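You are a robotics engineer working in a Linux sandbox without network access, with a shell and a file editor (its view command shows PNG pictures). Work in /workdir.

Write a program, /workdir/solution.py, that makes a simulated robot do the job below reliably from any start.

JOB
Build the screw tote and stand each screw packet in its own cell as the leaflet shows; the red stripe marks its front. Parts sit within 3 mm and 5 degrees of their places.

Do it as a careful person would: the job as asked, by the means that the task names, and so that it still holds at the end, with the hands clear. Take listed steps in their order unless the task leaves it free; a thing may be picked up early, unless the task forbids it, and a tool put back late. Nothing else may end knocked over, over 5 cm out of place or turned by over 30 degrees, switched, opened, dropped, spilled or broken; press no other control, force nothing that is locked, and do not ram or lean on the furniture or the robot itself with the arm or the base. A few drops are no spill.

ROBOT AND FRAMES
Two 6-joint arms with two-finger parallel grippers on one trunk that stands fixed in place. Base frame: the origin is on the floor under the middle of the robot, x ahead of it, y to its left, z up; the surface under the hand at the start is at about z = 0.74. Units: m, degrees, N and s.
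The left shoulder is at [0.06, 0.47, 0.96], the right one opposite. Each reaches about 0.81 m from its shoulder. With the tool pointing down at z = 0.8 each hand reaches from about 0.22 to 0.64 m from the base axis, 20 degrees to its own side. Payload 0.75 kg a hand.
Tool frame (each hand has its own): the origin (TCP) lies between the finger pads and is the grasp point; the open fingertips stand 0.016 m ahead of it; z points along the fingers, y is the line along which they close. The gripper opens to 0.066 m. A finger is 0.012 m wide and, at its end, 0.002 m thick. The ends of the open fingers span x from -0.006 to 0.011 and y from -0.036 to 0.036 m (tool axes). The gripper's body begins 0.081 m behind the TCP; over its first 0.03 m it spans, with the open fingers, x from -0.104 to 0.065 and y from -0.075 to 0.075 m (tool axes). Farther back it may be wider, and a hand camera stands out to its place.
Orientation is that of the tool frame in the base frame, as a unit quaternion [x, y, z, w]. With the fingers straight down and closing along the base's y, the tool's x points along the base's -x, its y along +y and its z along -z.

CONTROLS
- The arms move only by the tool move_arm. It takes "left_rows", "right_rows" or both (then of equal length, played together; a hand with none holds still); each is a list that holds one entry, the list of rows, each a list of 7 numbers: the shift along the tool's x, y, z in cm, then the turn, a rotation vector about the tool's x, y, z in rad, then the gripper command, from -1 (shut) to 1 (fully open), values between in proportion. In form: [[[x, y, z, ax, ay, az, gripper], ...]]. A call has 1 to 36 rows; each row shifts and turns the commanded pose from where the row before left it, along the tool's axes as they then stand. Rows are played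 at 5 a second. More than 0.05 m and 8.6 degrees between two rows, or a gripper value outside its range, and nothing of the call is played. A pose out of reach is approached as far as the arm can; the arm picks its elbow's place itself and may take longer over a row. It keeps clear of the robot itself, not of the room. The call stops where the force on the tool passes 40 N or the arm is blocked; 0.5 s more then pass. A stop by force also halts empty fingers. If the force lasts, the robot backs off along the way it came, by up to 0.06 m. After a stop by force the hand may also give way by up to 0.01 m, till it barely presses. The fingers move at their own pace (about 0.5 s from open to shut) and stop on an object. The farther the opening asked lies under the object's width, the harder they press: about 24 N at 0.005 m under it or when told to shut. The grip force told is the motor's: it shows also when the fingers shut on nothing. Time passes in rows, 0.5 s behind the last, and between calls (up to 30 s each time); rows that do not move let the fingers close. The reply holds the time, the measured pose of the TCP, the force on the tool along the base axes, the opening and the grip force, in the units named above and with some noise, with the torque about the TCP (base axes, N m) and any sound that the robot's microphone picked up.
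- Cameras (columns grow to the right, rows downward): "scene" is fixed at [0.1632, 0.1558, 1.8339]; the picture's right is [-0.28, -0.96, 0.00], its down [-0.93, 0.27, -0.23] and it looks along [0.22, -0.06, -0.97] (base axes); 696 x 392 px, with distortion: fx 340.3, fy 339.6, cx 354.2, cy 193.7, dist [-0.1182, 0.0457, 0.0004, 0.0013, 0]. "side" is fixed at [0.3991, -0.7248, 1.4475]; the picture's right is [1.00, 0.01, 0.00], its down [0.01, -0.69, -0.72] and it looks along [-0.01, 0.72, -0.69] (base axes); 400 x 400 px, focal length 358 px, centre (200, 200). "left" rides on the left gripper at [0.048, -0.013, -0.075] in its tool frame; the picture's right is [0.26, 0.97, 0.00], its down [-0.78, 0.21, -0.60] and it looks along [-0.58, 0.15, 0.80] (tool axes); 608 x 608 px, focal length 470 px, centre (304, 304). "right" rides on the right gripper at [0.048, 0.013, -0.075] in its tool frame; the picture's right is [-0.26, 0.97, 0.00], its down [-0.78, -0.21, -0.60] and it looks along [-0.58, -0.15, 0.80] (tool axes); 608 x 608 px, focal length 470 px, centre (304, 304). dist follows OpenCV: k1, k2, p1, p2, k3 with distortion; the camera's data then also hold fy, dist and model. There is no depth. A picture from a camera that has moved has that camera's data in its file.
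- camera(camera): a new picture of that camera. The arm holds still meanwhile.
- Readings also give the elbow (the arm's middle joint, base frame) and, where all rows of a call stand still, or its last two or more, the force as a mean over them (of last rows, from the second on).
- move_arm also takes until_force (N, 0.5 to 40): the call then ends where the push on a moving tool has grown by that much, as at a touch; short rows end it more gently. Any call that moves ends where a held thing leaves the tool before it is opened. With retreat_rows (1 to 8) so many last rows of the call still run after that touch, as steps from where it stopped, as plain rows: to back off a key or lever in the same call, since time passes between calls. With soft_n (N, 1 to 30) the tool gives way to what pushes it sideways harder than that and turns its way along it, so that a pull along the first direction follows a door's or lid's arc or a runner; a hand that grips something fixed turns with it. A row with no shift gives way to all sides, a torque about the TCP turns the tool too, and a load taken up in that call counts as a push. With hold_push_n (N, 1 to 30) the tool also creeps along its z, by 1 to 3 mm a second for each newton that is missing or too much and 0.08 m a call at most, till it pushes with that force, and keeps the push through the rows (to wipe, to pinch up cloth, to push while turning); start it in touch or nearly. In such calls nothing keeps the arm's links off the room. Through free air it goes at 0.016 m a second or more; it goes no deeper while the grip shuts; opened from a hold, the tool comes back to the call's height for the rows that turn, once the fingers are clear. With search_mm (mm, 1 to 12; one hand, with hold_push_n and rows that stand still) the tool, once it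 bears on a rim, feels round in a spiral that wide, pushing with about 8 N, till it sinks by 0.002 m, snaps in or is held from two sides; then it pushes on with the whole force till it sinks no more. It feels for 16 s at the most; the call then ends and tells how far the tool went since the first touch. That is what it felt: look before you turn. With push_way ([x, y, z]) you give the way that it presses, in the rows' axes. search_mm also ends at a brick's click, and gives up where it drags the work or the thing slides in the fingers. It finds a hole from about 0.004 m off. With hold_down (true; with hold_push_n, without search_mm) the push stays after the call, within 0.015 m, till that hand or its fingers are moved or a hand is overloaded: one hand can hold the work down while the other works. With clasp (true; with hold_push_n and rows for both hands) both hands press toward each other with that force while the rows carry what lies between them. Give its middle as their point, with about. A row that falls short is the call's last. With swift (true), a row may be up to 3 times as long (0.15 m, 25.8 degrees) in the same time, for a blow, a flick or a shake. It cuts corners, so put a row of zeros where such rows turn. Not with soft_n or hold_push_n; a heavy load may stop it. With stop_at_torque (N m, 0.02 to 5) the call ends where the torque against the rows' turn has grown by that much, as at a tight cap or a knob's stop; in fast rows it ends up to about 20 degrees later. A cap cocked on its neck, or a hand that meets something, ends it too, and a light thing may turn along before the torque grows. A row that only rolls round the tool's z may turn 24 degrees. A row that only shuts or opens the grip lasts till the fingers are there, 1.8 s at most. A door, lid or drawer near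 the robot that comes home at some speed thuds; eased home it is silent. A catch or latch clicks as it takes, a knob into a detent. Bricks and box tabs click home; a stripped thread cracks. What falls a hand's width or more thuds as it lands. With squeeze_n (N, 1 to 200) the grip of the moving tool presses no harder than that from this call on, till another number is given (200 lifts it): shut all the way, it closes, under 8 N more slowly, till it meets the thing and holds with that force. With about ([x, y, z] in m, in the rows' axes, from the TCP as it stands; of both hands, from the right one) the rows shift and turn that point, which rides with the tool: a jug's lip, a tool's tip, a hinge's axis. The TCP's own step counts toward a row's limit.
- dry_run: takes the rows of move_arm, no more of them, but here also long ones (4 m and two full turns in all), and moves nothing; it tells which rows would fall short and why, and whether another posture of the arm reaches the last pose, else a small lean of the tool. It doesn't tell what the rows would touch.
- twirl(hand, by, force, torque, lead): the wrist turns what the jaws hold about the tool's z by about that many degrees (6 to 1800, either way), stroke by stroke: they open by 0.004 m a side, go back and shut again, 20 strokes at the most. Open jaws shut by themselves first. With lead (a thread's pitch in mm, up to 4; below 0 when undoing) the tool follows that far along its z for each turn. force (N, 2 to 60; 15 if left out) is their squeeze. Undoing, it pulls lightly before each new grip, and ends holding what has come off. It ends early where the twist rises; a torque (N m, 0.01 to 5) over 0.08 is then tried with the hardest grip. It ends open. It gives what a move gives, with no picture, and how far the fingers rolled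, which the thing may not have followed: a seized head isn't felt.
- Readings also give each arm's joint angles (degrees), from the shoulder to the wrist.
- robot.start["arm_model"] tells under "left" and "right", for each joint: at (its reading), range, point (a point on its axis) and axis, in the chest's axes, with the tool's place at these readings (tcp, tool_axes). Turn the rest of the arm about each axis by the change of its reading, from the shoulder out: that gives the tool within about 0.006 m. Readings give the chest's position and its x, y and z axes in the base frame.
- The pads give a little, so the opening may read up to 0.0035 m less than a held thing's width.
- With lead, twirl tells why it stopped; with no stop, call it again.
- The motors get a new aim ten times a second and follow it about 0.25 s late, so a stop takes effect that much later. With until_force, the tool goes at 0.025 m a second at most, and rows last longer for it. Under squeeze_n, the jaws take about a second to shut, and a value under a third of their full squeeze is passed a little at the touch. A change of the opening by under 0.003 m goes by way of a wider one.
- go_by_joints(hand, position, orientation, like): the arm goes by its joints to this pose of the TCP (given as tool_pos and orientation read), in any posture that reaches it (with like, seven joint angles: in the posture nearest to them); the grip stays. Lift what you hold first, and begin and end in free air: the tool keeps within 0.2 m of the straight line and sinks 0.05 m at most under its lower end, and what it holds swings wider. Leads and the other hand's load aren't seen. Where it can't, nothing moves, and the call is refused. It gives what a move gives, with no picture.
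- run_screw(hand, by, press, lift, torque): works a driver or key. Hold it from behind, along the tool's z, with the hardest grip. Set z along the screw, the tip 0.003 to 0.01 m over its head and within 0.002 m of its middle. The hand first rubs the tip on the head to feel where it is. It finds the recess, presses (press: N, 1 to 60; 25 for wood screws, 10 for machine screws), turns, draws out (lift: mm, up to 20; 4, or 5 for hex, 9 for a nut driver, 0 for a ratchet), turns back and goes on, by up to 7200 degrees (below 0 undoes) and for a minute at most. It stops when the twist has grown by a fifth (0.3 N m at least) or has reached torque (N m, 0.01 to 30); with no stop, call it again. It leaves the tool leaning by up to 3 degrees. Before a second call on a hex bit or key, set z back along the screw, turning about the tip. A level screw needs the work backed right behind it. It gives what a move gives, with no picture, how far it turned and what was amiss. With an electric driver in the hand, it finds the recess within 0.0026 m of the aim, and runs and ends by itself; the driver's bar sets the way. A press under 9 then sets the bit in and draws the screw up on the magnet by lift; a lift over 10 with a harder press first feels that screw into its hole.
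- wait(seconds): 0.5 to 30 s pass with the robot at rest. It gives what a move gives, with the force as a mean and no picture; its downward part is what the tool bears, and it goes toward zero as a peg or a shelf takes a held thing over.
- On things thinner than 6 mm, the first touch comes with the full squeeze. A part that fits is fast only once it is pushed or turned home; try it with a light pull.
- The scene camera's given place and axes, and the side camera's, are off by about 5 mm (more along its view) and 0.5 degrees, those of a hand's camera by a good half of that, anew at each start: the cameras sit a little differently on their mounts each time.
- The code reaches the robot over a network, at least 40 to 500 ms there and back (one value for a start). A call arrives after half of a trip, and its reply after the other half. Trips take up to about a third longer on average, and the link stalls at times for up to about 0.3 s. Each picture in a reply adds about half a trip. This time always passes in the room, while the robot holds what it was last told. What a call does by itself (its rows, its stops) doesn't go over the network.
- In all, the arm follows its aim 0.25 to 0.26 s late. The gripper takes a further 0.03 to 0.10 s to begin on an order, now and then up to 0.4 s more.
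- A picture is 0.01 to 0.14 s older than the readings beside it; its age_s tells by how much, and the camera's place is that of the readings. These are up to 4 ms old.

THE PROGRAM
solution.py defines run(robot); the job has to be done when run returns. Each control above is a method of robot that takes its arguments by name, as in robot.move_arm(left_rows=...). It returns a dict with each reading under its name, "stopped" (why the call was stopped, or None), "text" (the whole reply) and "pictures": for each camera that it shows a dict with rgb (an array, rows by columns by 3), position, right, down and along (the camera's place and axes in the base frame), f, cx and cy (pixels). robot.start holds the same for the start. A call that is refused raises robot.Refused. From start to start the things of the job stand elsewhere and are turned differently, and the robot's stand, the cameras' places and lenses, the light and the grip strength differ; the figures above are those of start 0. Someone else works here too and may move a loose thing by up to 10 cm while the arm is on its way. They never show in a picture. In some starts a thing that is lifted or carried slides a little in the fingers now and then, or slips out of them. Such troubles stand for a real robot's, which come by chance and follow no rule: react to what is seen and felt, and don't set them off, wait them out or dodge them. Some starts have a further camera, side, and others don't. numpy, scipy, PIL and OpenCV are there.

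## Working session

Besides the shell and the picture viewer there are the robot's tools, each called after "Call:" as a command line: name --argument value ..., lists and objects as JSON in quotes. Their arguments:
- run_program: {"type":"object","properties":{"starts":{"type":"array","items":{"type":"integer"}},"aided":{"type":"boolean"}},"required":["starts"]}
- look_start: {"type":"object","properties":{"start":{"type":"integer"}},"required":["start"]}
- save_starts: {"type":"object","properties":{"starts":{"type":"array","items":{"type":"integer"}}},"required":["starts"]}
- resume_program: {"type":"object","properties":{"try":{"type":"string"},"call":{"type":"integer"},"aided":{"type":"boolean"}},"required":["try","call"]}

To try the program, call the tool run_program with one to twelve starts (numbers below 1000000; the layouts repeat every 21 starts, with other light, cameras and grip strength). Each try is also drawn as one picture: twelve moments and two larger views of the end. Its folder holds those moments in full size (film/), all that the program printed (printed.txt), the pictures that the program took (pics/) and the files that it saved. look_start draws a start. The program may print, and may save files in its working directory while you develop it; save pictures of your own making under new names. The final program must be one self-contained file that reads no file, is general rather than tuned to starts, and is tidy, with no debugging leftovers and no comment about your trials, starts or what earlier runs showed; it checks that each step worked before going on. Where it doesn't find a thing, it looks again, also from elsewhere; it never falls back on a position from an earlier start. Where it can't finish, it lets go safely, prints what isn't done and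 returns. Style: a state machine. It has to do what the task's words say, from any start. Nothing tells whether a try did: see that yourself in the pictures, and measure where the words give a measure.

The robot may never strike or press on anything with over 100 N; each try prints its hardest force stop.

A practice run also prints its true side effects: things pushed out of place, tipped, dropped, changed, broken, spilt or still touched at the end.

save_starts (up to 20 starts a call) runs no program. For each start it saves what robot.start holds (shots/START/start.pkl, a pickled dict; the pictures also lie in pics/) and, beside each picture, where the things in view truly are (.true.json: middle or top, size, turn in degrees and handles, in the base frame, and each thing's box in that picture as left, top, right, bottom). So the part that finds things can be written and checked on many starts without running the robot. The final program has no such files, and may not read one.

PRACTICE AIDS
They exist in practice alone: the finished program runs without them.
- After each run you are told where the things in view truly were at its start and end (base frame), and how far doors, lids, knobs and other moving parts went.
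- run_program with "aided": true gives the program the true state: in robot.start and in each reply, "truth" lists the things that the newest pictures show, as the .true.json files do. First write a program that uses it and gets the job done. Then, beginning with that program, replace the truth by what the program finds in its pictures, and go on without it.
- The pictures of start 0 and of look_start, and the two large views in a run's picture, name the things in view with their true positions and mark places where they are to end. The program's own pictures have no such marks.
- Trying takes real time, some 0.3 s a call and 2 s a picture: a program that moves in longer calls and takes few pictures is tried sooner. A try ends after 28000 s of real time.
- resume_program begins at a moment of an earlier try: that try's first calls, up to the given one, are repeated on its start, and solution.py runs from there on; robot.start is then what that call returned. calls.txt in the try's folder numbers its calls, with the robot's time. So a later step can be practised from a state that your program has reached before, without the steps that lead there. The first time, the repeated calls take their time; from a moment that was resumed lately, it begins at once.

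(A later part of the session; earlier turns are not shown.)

Call:
run_program --starts '[100006,100013,100014,100015,100016,100017,100018,100019,100020,100021,100022,100023]'

```text
start 100006: the program did not end by itself; ended at 19312 s after 11507 calls; force stops 0; side effects: tt side1 is still touched; picture: runs/026_start100006/film.png
truly, at the start (base frame, m): tote floor middle [0.473, 0.08, 0.749], turned -89.0 degrees; grooved corner post middle [0.35, 0.133, 0.784], turned -90.0 degrees; grooved corner post middle [0.625, 0.038, 0.778], turned -101.0 degrees; grooved corner post middle [0.389, -0.283, 0.778], turned -3.0 degrees; grooved corner post middle [0.512, -0.101, 0.778], turned -180.0 degrees; long side board middle [0.349, 0.327, 0.77], turned -96.0 degrees; short end board middle [0.429, 0.319, 0.77], turned -96.0 degrees; notched divider middle [0.509, 0.31, 0.774], turned -96.0 degrees; cap rail middle [0.297, 0.209, 0.748], turned -87.0 degrees; long side board middle [0.389, 0.323, 0.77], turned -96.0 degrees; short end board middle [0.469, 0.314, 0.77], turned -96.0 degrees; notched divider middle [0.548, 0.306, 0.774], turned -96.0 degrees; cap rail middle [0.275, -0.003, 0.748], turned 83.0 degrees; handle board middle [0.588, 0.301, 0.806], turned -96.0 degrees; red screw packet middle [0.591, -0.147, 0.773], turned 141.0 degrees; yellow screw packet middle [0.692, -0.305, 0.773], turned -178.0 degrees
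truly, at the end (base frame, m): tote floor middle [0.338, 0.022, 0.749], turned -88.0 degrees; grooved corner post middle [0.396, 0.131, 0.782], turned 1.0 degrees; grooved corner post middle [0.273, 0.126, 0.782], turned 92.0 degrees; grooved corner post middle [0.403, -0.083, 0.782], turned -87.0 degrees; grooved corner post middle [0.279, -0.088, 0.782], turned -177.0 degrees; long side board middle [0.383, 0.259, 0.763], turned -101.0 degrees; short end board middle [0.428, 0.319, 0.77], turned -96.0 degrees; notched divider middle [0.337, 0.054, 0.774], turned 2.0 degrees; cap rail middle [0.338, 0.511, 0.748], turned 0.0 degrees; long side board middle [0.401, 0.027, 0.841], turned -88.0 degrees; short end board middle [0.468, 0.314, 0.77], turned -96.0 degrees; notched divider middle [0.339, -0.012, 0.774], turned -178.0 degrees; cap rail middle [0.531, -0.347, 0.748], turned -30.0 degrees; handle board middle [0.587, 0.301, 0.806], turned -96.0 degrees; red screw packet middle [0.591, -0.147, 0.773], turned 141.0 degrees; yellow screw packet middle [0.692, -0.305, 0.773], turned -178.0 degrees

start 100013: the program ran to its end; ended at 2382 s after 1132 calls; force stops 0; side effects: none; picture: runs/026_start100013/film.png
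truly, at the start (base frame, m): tote floor middle [0.471, 0.242, 0.749], turned -89.0 degrees; grooved corner post middle [0.462, 0.055, 0.778], turned 127.0 degrees; grooved corner post middle [0.28, 0.221, 0.778], turned 36.0 degrees; grooved corner post middle [0.348, 0.201, 0.784], turned -89.0 degrees; grooved corner post middle [0.602, 0.132, 0.778], turned 169.0 degrees; long side board middle [0.34, 0.506, 0.77], turned -74.0 degrees; short end board middle [0.417, 0.527, 0.77], turned -74.0 degrees; notched divider middle [0.494, 0.549, 0.774], turned -74.0 degrees; cap rail middle [0.259, 0.329, 0.748], turned -87.0 degrees; long side board middle [0.378, 0.517, 0.77], turned -74.0 degrees; short end board middle [0.455, 0.538, 0.77], turned -74.0 degrees; notched divider middle [0.532, 0.56, 0.774], turned -74.0 degrees; cap rail middle [0.353, 0.039, 0.748], turned 164.0 degrees; handle board middle [0.571, 0.571, 0.806], turned -74.0 degrees; red screw packet middle [0.457, -0.045, 0.773], turned 6.0 degrees; yellow screw packet middle [0.555, -0.006, 0.773], turned 5.0 degrees
truly, at the end (base frame, m): tote floor middle [0.468, 0.034, 0.749], turned -93.0 degrees; grooved corner post middle [0.535, 0.139, 0.782], turned -3.0 degrees; grooved corner post middle [0.525, -0.076, 0.782], turned -93.0 degrees; grooved corner post middle [0.401, -0.069, 0.782], turned 177.0 degrees; grooved corner post middle [0.411, 0.144, 0.782], turned 87.0 degrees; long side board middle [0.405, 0.037, 0.78], turned -93.0 degrees; short end board middle [0.472, 0.142, 0.78], turned -2.0 degrees; notched divider middle [0.469, 0.067, 0.774], turned -3.0 degrees; cap rail middle [0.472, 0.141, 0.811], turned -2.0 degrees; long side board middle [0.529, 0.032, 0.78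], turned -93.0 degrees; short end board middle [0.462, -0.073, 0.78], turned 177.0 degrees; notched divider middle [0.466, 0.002, 0.774], turned -3.0 degrees; cap rail middle [0.463, -0.073, 0.811], turned 177.0 degrees; handle board middle [0.467, 0.035, 0.816], turned -93.0 degrees; red screw packet middle [0.435, 0.099, 0.791], turned 89.0 degrees; yellow screw packet middle [0.431, 0.035, 0.791], turned 87.0 degrees
The tote is built and filled.

start 100014: the program ran to its end; ended at 1640 s after 892 calls; force stops 0; side effects: none; picture: runs/026_start100014/film.png
truly, at the start (base frame, m): tote floor middle [0.44, 0.013, 0.749], turned -92.0 degrees; grooved corner post middle [0.37, 0.188, 0.778], turned 155.0 degrees; grooved corner post middle [0.315, -0.155, 0.778], turned 54.0 degrees; grooved corner post middle [0.561, -0.06, 0.778], turned -36.0 degrees; grooved corner post middle [0.478, -0.268, 0.778], turned 11.0 degrees; long side board middle [0.316, 0.32, 0.77], turned -87.0 degrees; short end board middle [0.396, 0.323, 0.77], turned -87.0 degrees; notched divider middle [0.476, 0.327, 0.774], turned -87.0 degrees; cap rail middle [0.238, 0.223, 0.748], turned -93.0 degrees; long side board middle [0.356, 0.322, 0.77], turned -87.0 degrees; short end board middle [0.436, 0.325, 0.77], turned -87.0 degrees; notched divider middle [0.516, 0.329, 0.774], turned -87.0 degrees; cap rail middle [0.217, -0.145, 0.748], turned -89.0 degrees; handle board middle [0.556, 0.331, 0.806], turned -87.0 degrees; red screw packet middle [0.307, -0.448, 0.773], turned -154.0 degrees; yellow screw packet middle [0.414, -0.401, 0.773], turned -83.0 degrees
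truly, at the end (base frame, m): tote floor middle [0.426, 0.017, 0.749], turned -89.0 degrees; grooved corner post middle [0.487, 0.125, 0.782], turned 1.0 degrees; grooved corner post middle [0.365, -0.09, 0.782], turned -179.0 degrees; grooved corner post middle [0.489, -0.089, 0.782], turned -89.0 degrees; grooved corner post middle [0.363, 0.123, 0.782], turned 91.0 degrees; long side board middle [0.488, 0.018, 0.78], turned 91.0 degrees; short end board middle [0.424, 0.125, 0.78], turned 1.0 degrees; notched divider middle [0.426, 0.051, 0.774], turned 1.0 degrees; cap rail middle [0.424, 0.125, 0.811], turned 1.0 degrees; long side board middle [0.364, 0.017, 0.78], turned -89.0 degrees; short end board middle [0.427, -0.09, 0.78], turned -180.0 degrees; notched divider middle [0.426, -0.016, 0.774], turned 0.0 degrees; cap rail middle [0.427, -0.09, 0.811], turned 0.0 degrees; handle board middle [0.425, 0.018, 0.816], turned -90.0 degrees; red screw packet middle [0.394, 0.084, 0.791], turned 92.0 degrees; yellow screw packet middle [0.396, 0.018, 0.791], turned 90.0 degrees
The tote is built and filled.

start 100015: the program ran to its end; ended at 1735 s after 885 calls; force stops 0; side effects: none; picture: runs/026_start100015/film.png
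truly, at the start (base frame, m): tote floor middle [0.533, 0.004, 0.749], turned -94.0 degrees; grooved corner post middle [0.669, -0.098, 0.778], turned 45.0 degrees; grooved corner post middle [0.383, 0.192, 0.778], turned 41.0 degrees; grooved corner post middle [0.353, 0.092, 0.778], turned 47.0 degrees; grooved corner post middle [0.582, -0.205, 0.778], turned 173.0 degrees; long side board middle [0.394, 0.354, 0.77], turned -106.0 degrees; short end board middle [0.471, 0.331, 0.77], turned -106.0 degrees; notched divider middle [0.548, 0.309, 0.774], turned -106.0 degrees; cap rail middle [0.314, 0.39, 0.748], turned 74.0 degrees; long side board middle [0.433, 0.342, 0.77], turned -106.0 degrees; short end board middle [0.51, 0.32, 0.77], turned -106.0 degrees; notched divider middle [0.586, 0.298, 0.774], turned -106.0 degrees; cap rail middle [0.471, -0.364, 0.748], turned 176.0 degrees; handle board middle [0.625, 0.286, 0.806], turned -106.0 degrees; red screw packet middle [0.332, -0.122, 0.773], turned 126.0 degrees; yellow screw packet middle [0.587, -0.295, 0.773], turned 23.0 degrees
truly, at the end (base frame, m): tote floor middle [0.525, 0.01, 0.749], turned -91.0 degrees; grooved corner post middle [0.461, -0.096, 0.782], turned 180.0 degrees; grooved corner post middle [0.464, 0.118, 0.782], turned 87.0 degrees; grooved corner post middle [0.588, 0.116, 0.782], turned -1.0 degrees; grooved corner post middle [0.585, -0.098, 0.782], turned -91.0 degrees; long side board middle [0.586, 0.01, 0.78], turned -91.0 degrees; short end board middle [0.526, 0.117, 0.78], turned 0.0 degrees; notched divider middle [0.525, 0.043, 0.774], turned -1.0 degrees; cap rail middle [0.527, 0.116, 0.811], turned 179.0 degrees; long side board middle [0.462, 0.011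, 0.78], turned 89.0 degrees; short end board middle [0.522, -0.098, 0.78], turned 179.0 degrees; notched divider middle [0.524, -0.023, 0.775], turned -1.0 degrees; cap rail middle [0.524, -0.097, 0.811], turned -1.0 degrees; handle board middle [0.524, 0.009, 0.816], turned -91.0 degrees; red screw packet middle [0.487, 0.073, 0.791], turned 89.0 degrees; yellow screw packet middle [0.486, 0.01, 0.791], turned -91.0 degrees
The tote is built and filled.

start 100016: the program ran to its end; ended at 1847 s after 986 calls; force stops 0; side effects: none; picture: runs/026_start100016/film.png
truly, at the start (base frame, m): tote floor middle [0.478, -0.007, 0.749], turned -91.0 degrees; grooved corner post middle [0.347, 0.122, 0.784], turned -94.0 degrees; grooved corner post middle [0.552, 0.172, 0.778], turned -105.0 degrees; grooved corner post middle [0.267, 0.103, 0.778], turned 4.0 degrees; grooved corner post middle [0.592, -0.183, 0.778], turned -69.0 degrees; long side board middle [0.347, 0.294, 0.77], turned -79.0 degrees; short end board middle [0.426, 0.308, 0.77], turned -79.0 degrees; notched divider middle [0.504, 0.323, 0.774], turned -79.0 degrees; cap rail middle [0.228, 0.084, 0.748], turned -89.0 degrees; long side board middle [0.386, 0.301, 0.77], turned -79.0 degrees; short end board middle [0.465, 0.316, 0.77], turned -79.0 degrees; notched divider middle [0.543, 0.33, 0.774], turned -79.0 degrees; cap rail middle [0.23, -0.094, 0.748], turned 99.0 degrees; handle board middle [0.583, 0.338, 0.806], turned -79.0 degrees; red screw packet middle [0.297, -0.38, 0.773], turned -172.0 degrees; yellow screw packet middle [0.48, -0.475, 0.773], turned 141.0 degrees
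truly, at the end (base frame, m): tote floor middle [0.466, 0.003, 0.749], turned -92.0 degrees; grooved corner post middle [0.401, -0.101, 0.782], turned 178.0 degrees; grooved corner post middle [0.407, 0.112, 0.782], turned 88.0 degrees; grooved corner post middle [0.531, 0.109, 0.782], turned -2.0 degrees; grooved corner post middle [0.525, -0.106, 0.782], turned -92.0 degrees; long side board middle [0.403, 0.005, 0.78], turned -92.0 degrees; short end board middle [0.469, 0.111, 0.78], turned -1.0 degrees; notched divider middle [0.467, 0.036, 0.774], turned -2.0 degrees; cap rail middle [0.468, 0.111, 0.811], turned 179.0 degrees; long side board middle [0.527, 0.001, 0.78], turned -92.0 degrees; short end board middle [0.462, -0.104, 0.78], turned 178.0 degrees; notched divider middle [0.465, -0.03, 0.775], turned -2.0 degrees; cap rail middle [0.463, -0.104, 0.811], turned 178.0 degrees; handle board middle [0.465, 0.003, 0.816], turned -92.0 degrees; red screw packet middle [0.433, 0.071, 0.791], turned 88.0 degrees; yellow screw packet middle [0.432, 0.003, 0.791], turned 88.0 degrees
The tote is built and filled.

start 100017: the program ran to its end; ended at 2074 s after 1062 calls; force stops 0; side effects: none; picture: runs/026_start100017/film.png
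truly, at the start (base frame, m): tote floor middle [0.552, 0.105, 0.749], turned 89.0 degrees; grooved corner post middle [0.344, 0.022, 0.778], turned -71.0 degrees; grooved corner post middle [0.52, 0.285, 0.778], turned 63.0 degrees; grooved corner post middle [0.486, -0.151, 0.778], turned 11.0 degrees; grooved corner post middle [0.358, -0.096, 0.778], turned 6.0 degrees; long side board middle [0.398, 0.426, 0.77], turned -102.0 degrees; short end board middle [0.476, 0.409, 0.77], turned -102.0 degrees; notched divider middle [0.554, 0.392, 0.774], turned -102.0 degrees; cap rail middle [0.323, 0.137, 0.748], turned 94.0 degrees; long side board middle [0.437, 0.418, 0.77], turned -102.0 degrees; short end board middle [0.515, 0.401, 0.77], turned -102.0 degrees; notched divider middle [0.593, 0.384, 0.774], turned -102.0 degrees; cap rail middle [0.54, -0.241, 0.748], turned -79.0 degrees; handle board middle [0.632, 0.375, 0.806], turned -102.0 degrees; red screw packet middle [0.45, -0.227, 0.773], turned 179.0 degrees; yellow screw packet middle [0.681, -0.382, 0.773], turned 61.0 degrees
truly, at the end (base frame, m): tote floor middle [0.53, 0.015, 0.749], turned 91.0 degrees; grooved corner post middle [0.468, -0.092, 0.782], turned -179.0 degrees; grooved corner post middle [0.59, 0.123, 0.782], turned 0.0 degrees; grooved corner post middle [0.592, -0.091, 0.782], turned -89.0 degrees; grooved corner post middle [0.466, 0.121, 0.782], turned 90.0 degrees; long side board middle [0.591, 0.016, 0.78], turned -89.0 degrees; short end board middle [0.528, 0.123, 0.78], turned -179.0 degrees; notched divider middle [0.529, -0.018, 0.774], turned 1.0 degrees; cap rail middle [0.529, 0.122, 0.811], turned -179.0 degrees; long side board middle [0.467, 0.014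, 0.78], turned 91.0 degrees; short end board middle [0.53, -0.092, 0.78], turned 0.0 degrees; notched divider middle [0.529, 0.048, 0.775], turned -180.0 degrees; cap rail middle [0.531, -0.091, 0.811], turned 0.0 degrees; handle board middle [0.528, 0.015, 0.816], turned 91.0 degrees; red screw packet middle [0.553, -0.05, 0.791], turned -89.0 degrees; yellow screw packet middle [0.552, 0.016, 0.791], turned -89.0 degrees
The tote is built and filled.

start 100018: the program ran to its end; ended at 1953 s after 1112 calls; force stops 0; side effects: none; picture: runs/026_start100018/film.png
truly, at the start (base frame, m): tote floor middle [0.498, 0.04, 0.749], turned -91.0 degrees; grooved corner post middle [0.293, 0.201, 0.778], turned 33.0 degrees; grooved corner post middle [0.381, -0.209, 0.778], turned 16.0 degrees; grooved corner post middle [0.344, -0.028, 0.784], turned -84.0 degrees; grooved corner post middle [0.291, 0.138, 0.778], turned -154.0 degrees; long side board middle [0.363, 0.353, 0.77], turned -105.0 degrees; short end board middle [0.44, 0.332, 0.77], turned -105.0 degrees; notched divider middle [0.518, 0.311, 0.774], turned -105.0 degrees; cap rail middle [0.241, 0.05, 0.748], turned 87.0 degrees; long side board middle [0.402, 0.342, 0.77], turned -105.0 degrees; short end board middle [0.479, 0.321, 0.77], turned -105.0 degrees; notched divider middle [0.556, 0.301, 0.774], turned -105.0 degrees; cap rail middle [0.283, -0.045, 0.748], turned -90.0 degrees; handle board middle [0.595, 0.29, 0.806], turned -105.0 degrees; red screw packet middle [0.306, -0.369, 0.773], turned 97.0 degrees; yellow screw packet middle [0.48, -0.412, 0.773], turned -31.0 degrees
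truly, at the end (base frame, m): tote floor middle [0.482, 0.015, 0.749], turned -92.0 degrees; grooved corner post middle [0.423, 0.124, 0.782], turned 88.0 degrees; grooved corner post middle [0.416, -0.09, 0.782], turned 178.0 degrees; grooved corner post middle [0.54, -0.095, 0.782], turned -92.0 degrees; grooved corner post middle [0.547, 0.12, 0.782], turned -2.0 degrees; long side board middle [0.543, 0.013, 0.78], turned -92.0 degrees; short end board middle [0.485, 0.122, 0.78], turned -2.0 degrees; notched divider middle [0.483, 0.048, 0.775], turned -2.0 degrees; cap rail middle [0.485, 0.121, 0.811], turned 178.0 degrees; long side board middle [0.419, 0.017, 0.78], turned -92.0 degrees; short end board middle [0.478, -0.093, 0.78], turned 178.0 degrees; notched divider middle [0.48, -0.018, 0.775], turned -2.0 degrees; cap rail middle [0.479, -0.092, 0.811], turned -3.0 degrees; handle board middle [0.481, 0.015, 0.816], turned -92.0 degrees; red screw packet middle [0.445, 0.08, 0.791], turned 88.0 degrees; yellow screw packet middle [0.443, 0.017, 0.791], turned -92.0 degrees
The tote is built and filled.

start 100019: the program ran to its end; ended at 1951 s after 996 calls; force stops 0; side effects: none; picture: runs/026_start100019/film.png
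truly, at the start (base frame, m): tote floor middle [0.532, 0.029, 0.749], turned -90.0 degrees; grooved corner post middle [0.323, 0.257, 0.778], turned -120.0 degrees; grooved corner post middle [0.347, -0.202, 0.778], turned 70.0 degrees; grooved corner post middle [0.393, -0.147, 0.778], turned -178.0 degrees; grooved corner post middle [0.539, -0.168, 0.778], turned -57.0 degrees; long side board middle [0.387, 0.274, 0.77], turned -86.0 degrees; short end board middle [0.467, 0.28, 0.77], turned -86.0 degrees; notched divider middle [0.547, 0.285, 0.774], turned -86.0 degrees; cap rail middle [0.314, 0.147, 0.748], turned 98.0 degrees; long side board middle [0.427, 0.277, 0.77], turned -86.0 degrees; short end board middle [0.507, 0.283, 0.77], turned -86.0 degrees; notched divider middle [0.587, 0.288, 0.774], turned -86.0 degrees; cap rail middle [0.315, -0.097, 0.748], turned -83.0 degrees; handle board middle [0.627, 0.291, 0.806], turned -86.0 degrees; red screw packet middle [0.542, -0.26, 0.773], turned -48.0 degrees; yellow screw packet middle [0.468, -0.249, 0.773], turned -98.0 degrees
truly, at the end (base frame, m): tote floor middle [0.524, 0.006, 0.749], turned -91.0 degrees; grooved corner post middle [0.463, 0.114, 0.782], turned 89.0 degrees; grooved corner post middle [0.459, -0.099, 0.782], turned 179.0 degrees; grooved corner post middle [0.587, 0.112, 0.782], turned -1.0 degrees; grooved corner post middle [0.583, -0.102, 0.782], turned -91.0 degrees; long side board middle [0.461, 0.007, 0.78], turned -91.0 degrees; short end board middle [0.525, 0.114, 0.78], turned -1.0 degrees; notched divider middle [0.524, 0.039, 0.774], turned -1.0 degrees; cap rail middle [0.526, 0.113, 0.811], turned 180.0 degrees; long side board middle [0.585,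 0.006, 0.78], turned 89.0 degrees; short end board middle [0.521, -0.101, 0.78], turned -2.0 degrees; notched divider middle [0.522, -0.027, 0.775], turned -1.0 degrees; cap rail middle [0.521, -0.101, 0.811], turned 178.0 degrees; handle board middle [0.522, 0.006, 0.816], turned -91.0 degrees; red screw packet middle [0.486, 0.072, 0.791], turned -91.0 degrees; yellow screw packet middle [0.485, 0.007, 0.791], turned 89.0 degrees
Not done, not in place: post, red packet

start 100020: the program ran to its end; ended at 2125 s after 1176 calls; force stops 0; side effects: none; picture: runs/026_start100020/film.png
truly, at the start (base frame, m): tote floor middle [0.582, 0.104, 0.749], turned -92.0 degrees; grooved corner post middle [0.315, 0.345, 0.778], turned 115.0 degrees; grooved corner post middle [0.323, -0.191, 0.778], turned -139.0 degrees; grooved corner post middle [0.468, -0.076, 0.778], turned -171.0 degrees; grooved corner post middle [0.454, 0.029, 0.778], turned -45.0 degrees; long side board middle [0.408, 0.386, 0.77], turned -82.0 degrees; short end board middle [0.487, 0.397, 0.77], turned -82.0 degrees; notched divider middle [0.566, 0.407, 0.774], turned -82.0 degrees; cap rail middle [0.321, 0.169, 0.748], turned -117.0 degrees; long side board middle [0.447, 0.391, 0.77], turned -82.0 degrees; short end board middle [0.527, 0.402, 0.77], turned -82.0 degrees; notched divider middle [0.606, 0.413, 0.774], turned -82.0 degrees; cap rail middle [0.464, 0.19, 0.748], turned -89.0 degrees; handle board middle [0.646, 0.418, 0.806], turned -82.0 degrees; red screw packet middle [0.373, -0.31, 0.773], turned 107.0 degrees; yellow screw packet middle [0.384, -0.21, 0.773], turned -116.0 degrees
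truly, at the end (base frame, m): tote floor middle [0.53, 0.002, 0.749], turned -92.0 degrees; grooved corner post middle [0.472, 0.112, 0.782], turned 87.0 degrees; grooved corner post middle [0.463, -0.102, 0.782], turned 179.0 degrees; grooved corner post middle [0.587, -0.107, 0.782], turned -92.0 degrees; grooved corner post middle [0.596, 0.107, 0.782], turned -2.0 degrees; long side board middle [0.467, 0.005, 0.78], turned -92.0 degrees; short end board middle [0.533, 0.11, 0.78], turned -2.0 degrees; notched divider middle [0.53, 0.035, 0.774], turned -2.0 degrees; cap rail middle [0.534, 0.109, 0.811], turned 178.0 degrees; long side board middle [0.591, -0.001, 0.78], turned 88.0 degrees; short end board middle [0.524, -0.105, 0.78], turned 177.0 degrees; notched divider middle [0.528, -0.031, 0.775], turned -2.0 degrees; cap rail middle [0.526, -0.104, 0.811], turned -3.0 degrees; handle board middle [0.528, 0.002, 0.816], turned -92.0 degrees; red screw packet middle [0.493, 0.066, 0.791], turned 88.0 degrees; yellow screw packet middle [0.491, 0.004, 0.791], turned 88.0 degrees
The tote is built and filled.

start 100021: the program ran to its end; ended at 610 s after 271 calls; force stops 0; side effects: none; picture: runs/026_start100021/film.png
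truly, at the start (base frame, m): tote floor middle [0.534, 0.046, 0.749], turned -91.0 degrees; grooved corner post middle [0.383, 0.209, 0.778], turned -48.0 degrees; grooved corner post middle [0.669, 0.018, 0.778], turned 5.0 degrees; grooved corner post middle [0.411, 0.003, 0.784], turned -89.0 degrees; grooved corner post middle [0.637, -0.115, 0.778], turned -28.0 degrees; long side board middle [0.315, 0.339, 0.77], turned -86.0 degrees; short end board middle [0.395, 0.345, 0.77], turned -86.0 degrees; notched divider middle [0.475, 0.35, 0.774], turned -86.0 degrees; cap rail middle [0.335, 0.078, 0.748], turned -112.0 degrees; long side board middle [0.355, 0.342, 0.77], turned -86.0 degrees; short end board middle [0.435, 0.348, 0.77], turned -86.0 degrees; notched divider middle [0.515, 0.353, 0.774], turned -86.0 degrees; cap rail middle [0.522, -0.209, 0.748], turned 99.0 degrees; handle board middle [0.555, 0.356, 0.806], turned -86.0 degrees; red screw packet middle [0.494, -0.346, 0.773], turned -73.0 degrees; yellow screw packet middle [0.642, -0.22, 0.773], turned 132.0 degrees
truly, at the end (base frame, m): tote floor middle [0.54, 0.018, 0.749], turned -90.0 degrees; grooved corner post middle [0.477, 0.124, 0.782], turned 90.0 degrees; grooved corner post middle [0.669, 0.018, 0.778], turned 5.0 degrees; grooved corner post middle [0.478, -0.089, 0.782], turned -180.0 degrees; grooved corner post middle [0.602, -0.089, 0.782], turned -90.0 degrees; long side board middle [0.315, 0.339, 0.77], turned -86.0 degrees; short end board middle [0.395, 0.345, 0.77], turned -86.0 degrees; notched divider middle [0.475, 0.35, 0.774], turned -86.0 degrees; cap rail middle [0.412, 0.51, 0.748], turned 0.0 degrees; long side board middle [0.355, 0.342,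 0.77], turned -86.0 degrees; short end board middle [0.435, 0.348, 0.77], turned -86.0 degrees; notched divider middle [0.515, 0.353, 0.774], turned -86.0 degrees; cap rail middle [0.522, -0.209, 0.748], turned 99.0 degrees; handle board middle [0.555, 0.356, 0.806], turned -86.0 degrees; red screw packet middle [0.494, -0.346, 0.773], turned -73.0 degrees; yellow screw packet middle [0.642, -0.22, 0.773], turned 132.0 degrees
Not done, not in place: post, divider, short wall, long wall, rail, divider, short wall, long wall, rail, handle, red packet, green packet, blue packet, purple packet, orange packet, yellow packet

start 100022: the program ran to its end; ended at 1750 s after 979 calls; force stops 0; side effects: none; picture: runs/026_start100022/film.png
truly, at the start (base frame, m): tote floor middle [0.473, 0.124, 0.749], turned -87.0 degrees; grooved corner post middle [0.598, 0.28, 0.778], turned 161.0 degrees; grooved corner post middle [0.347, 0.183, 0.784], turned -93.0 degrees; grooved corner post middle [0.336, 0.002, 0.778], turned 87.0 degrees; grooved corner post middle [0.348, -0.148, 0.778], turned -101.0 degrees; long side board middle [0.351, 0.42, 0.77], turned -80.0 degrees; short end board middle [0.43, 0.434, 0.77], turned -80.0 degrees; notched divider middle [0.509, 0.447, 0.774], turned -80.0 degrees; cap rail middle [0.278, 0.236, 0.748], turned -100.0 degrees; long side board middle [0.391, 0.427, 0.77], turned -80.0 degrees; short end board middle [0.47, 0.441, 0.77], turned -80.0 degrees; notched divider middle [0.548, 0.454, 0.774], turned -80.0 degrees; cap rail middle [0.269, -0.001, 0.748], turned -90.0 degrees; handle board middle [0.588, 0.461, 0.806], turned -80.0 degrees; red screw packet middle [0.277, -0.183, 0.773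], turned -129.0 degrees; yellow screw packet middle [0.388, -0.234, 0.773], turned -149.0 degrees
truly, at the end (base frame, m): tote floor middle [0.464, 0.027, 0.749], turned -91.0 degrees; grooved corner post middle [0.403, 0.134, 0.782], turned 89.0 degrees; grooved corner post middle [0.527, 0.133, 0.782], turned -1.0 degrees; grooved corner post middle [0.524, -0.082, 0.782], turned -91.0 degrees; grooved corner post middle [0.4, -0.079, 0.782], turned 179.0 degrees; long side board middle [0.401, 0.027, 0.78], turned -91.0 degrees; short end board middle [0.465, 0.134, 0.78], turned 0.0 degrees; notched divider middle [0.464, 0.06, 0.774], turned -1.0 degrees; cap rail middle [0.466, 0.134, 0.811], turned 0.0 degrees; long side board middle [0.525, 0.026, 0.78], turned -91.0 degrees; short end board middle [0.461, -0.081, 0.78], turned 179.0 degrees; notched divider middle [0.463, -0.006, 0.774], turned -1.0 degrees; cap rail middle [0.462, -0.081, 0.811], turned 178.0 degrees; handle board middle [0.463, 0.027, 0.816], turned -91.0 degrees; red screw packet middle [0.427, 0.092, 0.791], turned 91.0 degrees; yellow screw packet middle [0.429, 0.026, 0.791], turned 89.0 degrees
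Not done, not in place: blue packet

start 100023: the program ran to its end; ended at 1755 s after 908 calls; force stops 0; side effects: none; picture: runs/026_start100023/film.png
truly, at the start (base frame, m): tote floor middle [0.514, 0.067, 0.749], turned -91.0 degrees; grooved corner post middle [0.297, 0.346, 0.778], turned -127.0 degrees; grooved corner post middle [0.374, -0.128, 0.778], turned -45.0 degrees; grooved corner post middle [0.506, -0.138, 0.778], turned -160.0 degrees; grooved corner post middle [0.446, -0.192, 0.778], turned -165.0 degrees; long side board middle [0.378, 0.306, 0.77], turned -62.0 degrees; short end board middle [0.449, 0.343, 0.77], turned -62.0 degrees; notched divider middle [0.519, 0.381, 0.774], turned -62.0 degrees; cap rail middle [0.264, 0.212, 0.748], turned -92.0 degrees; long side board middle [0.413, 0.324, 0.77], turned -62.0 degrees; short end board middle [0.484, 0.362, 0.77], turned -62.0 degrees; notched divider middle [0.555, 0.399, 0.774], turned -62.0 degrees; cap rail middle [0.28, -0.015, 0.748], turned -99.0 degrees; handle board middle [0.59, 0.418, 0.806], turned -62.0 degrees; red screw packet middle [0.603, -0.125, 0.773], turned -74.0 degrees; yellow screw packet middle [0.409, -0.382, 0.773], turned 177.0 degrees
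truly, at the end (base frame, m): tote floor middle [0.481, 0.012, 0.749], turned -92.0 degrees; grooved corner post middle [0.546, 0.117, 0.782], turned -2.0 degrees; grooved corner post middle [0.422, 0.121, 0.782], turned 88.0 degrees; grooved corner post middle [0.414, -0.093, 0.782], turned 178.0 degrees; grooved corner post middle [0.538, -0.098, 0.782], turned -92.0 degrees; long side board middle [0.418, 0.013, 0.78], turned 88.0 degrees; short end board middle [0.484, 0.119, 0.78], turned -1.0 degrees; notched divider middle [0.481, 0.045, 0.774], turned -2.0 degrees; cap rail middle [0.484, 0.119, 0.811], turned 179.0 degrees; long side board middle [0.542, 0.009, 0.78], turned -92.0 degrees; short end board middle [0.476, -0.095, 0.78], turned -2.0 degrees; notched divider middle [0.479, -0.021, 0.774], turned -2.0 degrees; cap rail middle [0.477, -0.095, 0.811], turned -2.0 degrees; handle board middle [0.479, 0.011, 0.816], turned -92.0 degrees; red screw packet middle [0.446, 0.078, 0.791], turned -91.0 degrees; yellow screw packet middle [0.445, 0.014, 0.791], turned 88.0 degrees
The tote is built and filled.
```

```bash
cd /workdir; ls; ls runs | tail -20
```

```text
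build.py
cal1.pkl
cal1.py
cal2.py
cal3.py
dev.py
dims.py
ed.py
explib.py
fr1.pkl
fr1.py
fr2.py
fr3.py
geo1.py
geo2.py
lg
mont.py
ortho.py
ph.py
pics
plot.py
runs
shots
smoke.py
solution.py
src
src_025
st.py
start0
t.py
t1.py
t2.py
t_dims.py
t_dry.py
t_leaf.py
t_scene.py
t_stock.py
t_track.py
tr.py
v
vis0.py
x1.py
x2.py
025_start45
025_start47
025_start48
025_start49
025_start50
025_start51
025_start52
025_start53
026_start100006
026_start100013
026_start100014
026_start100015
026_start100016
026_start100017
026_start100018
026_start100019
026_start100020
026_start100021
026_start100022
026_start100023
```

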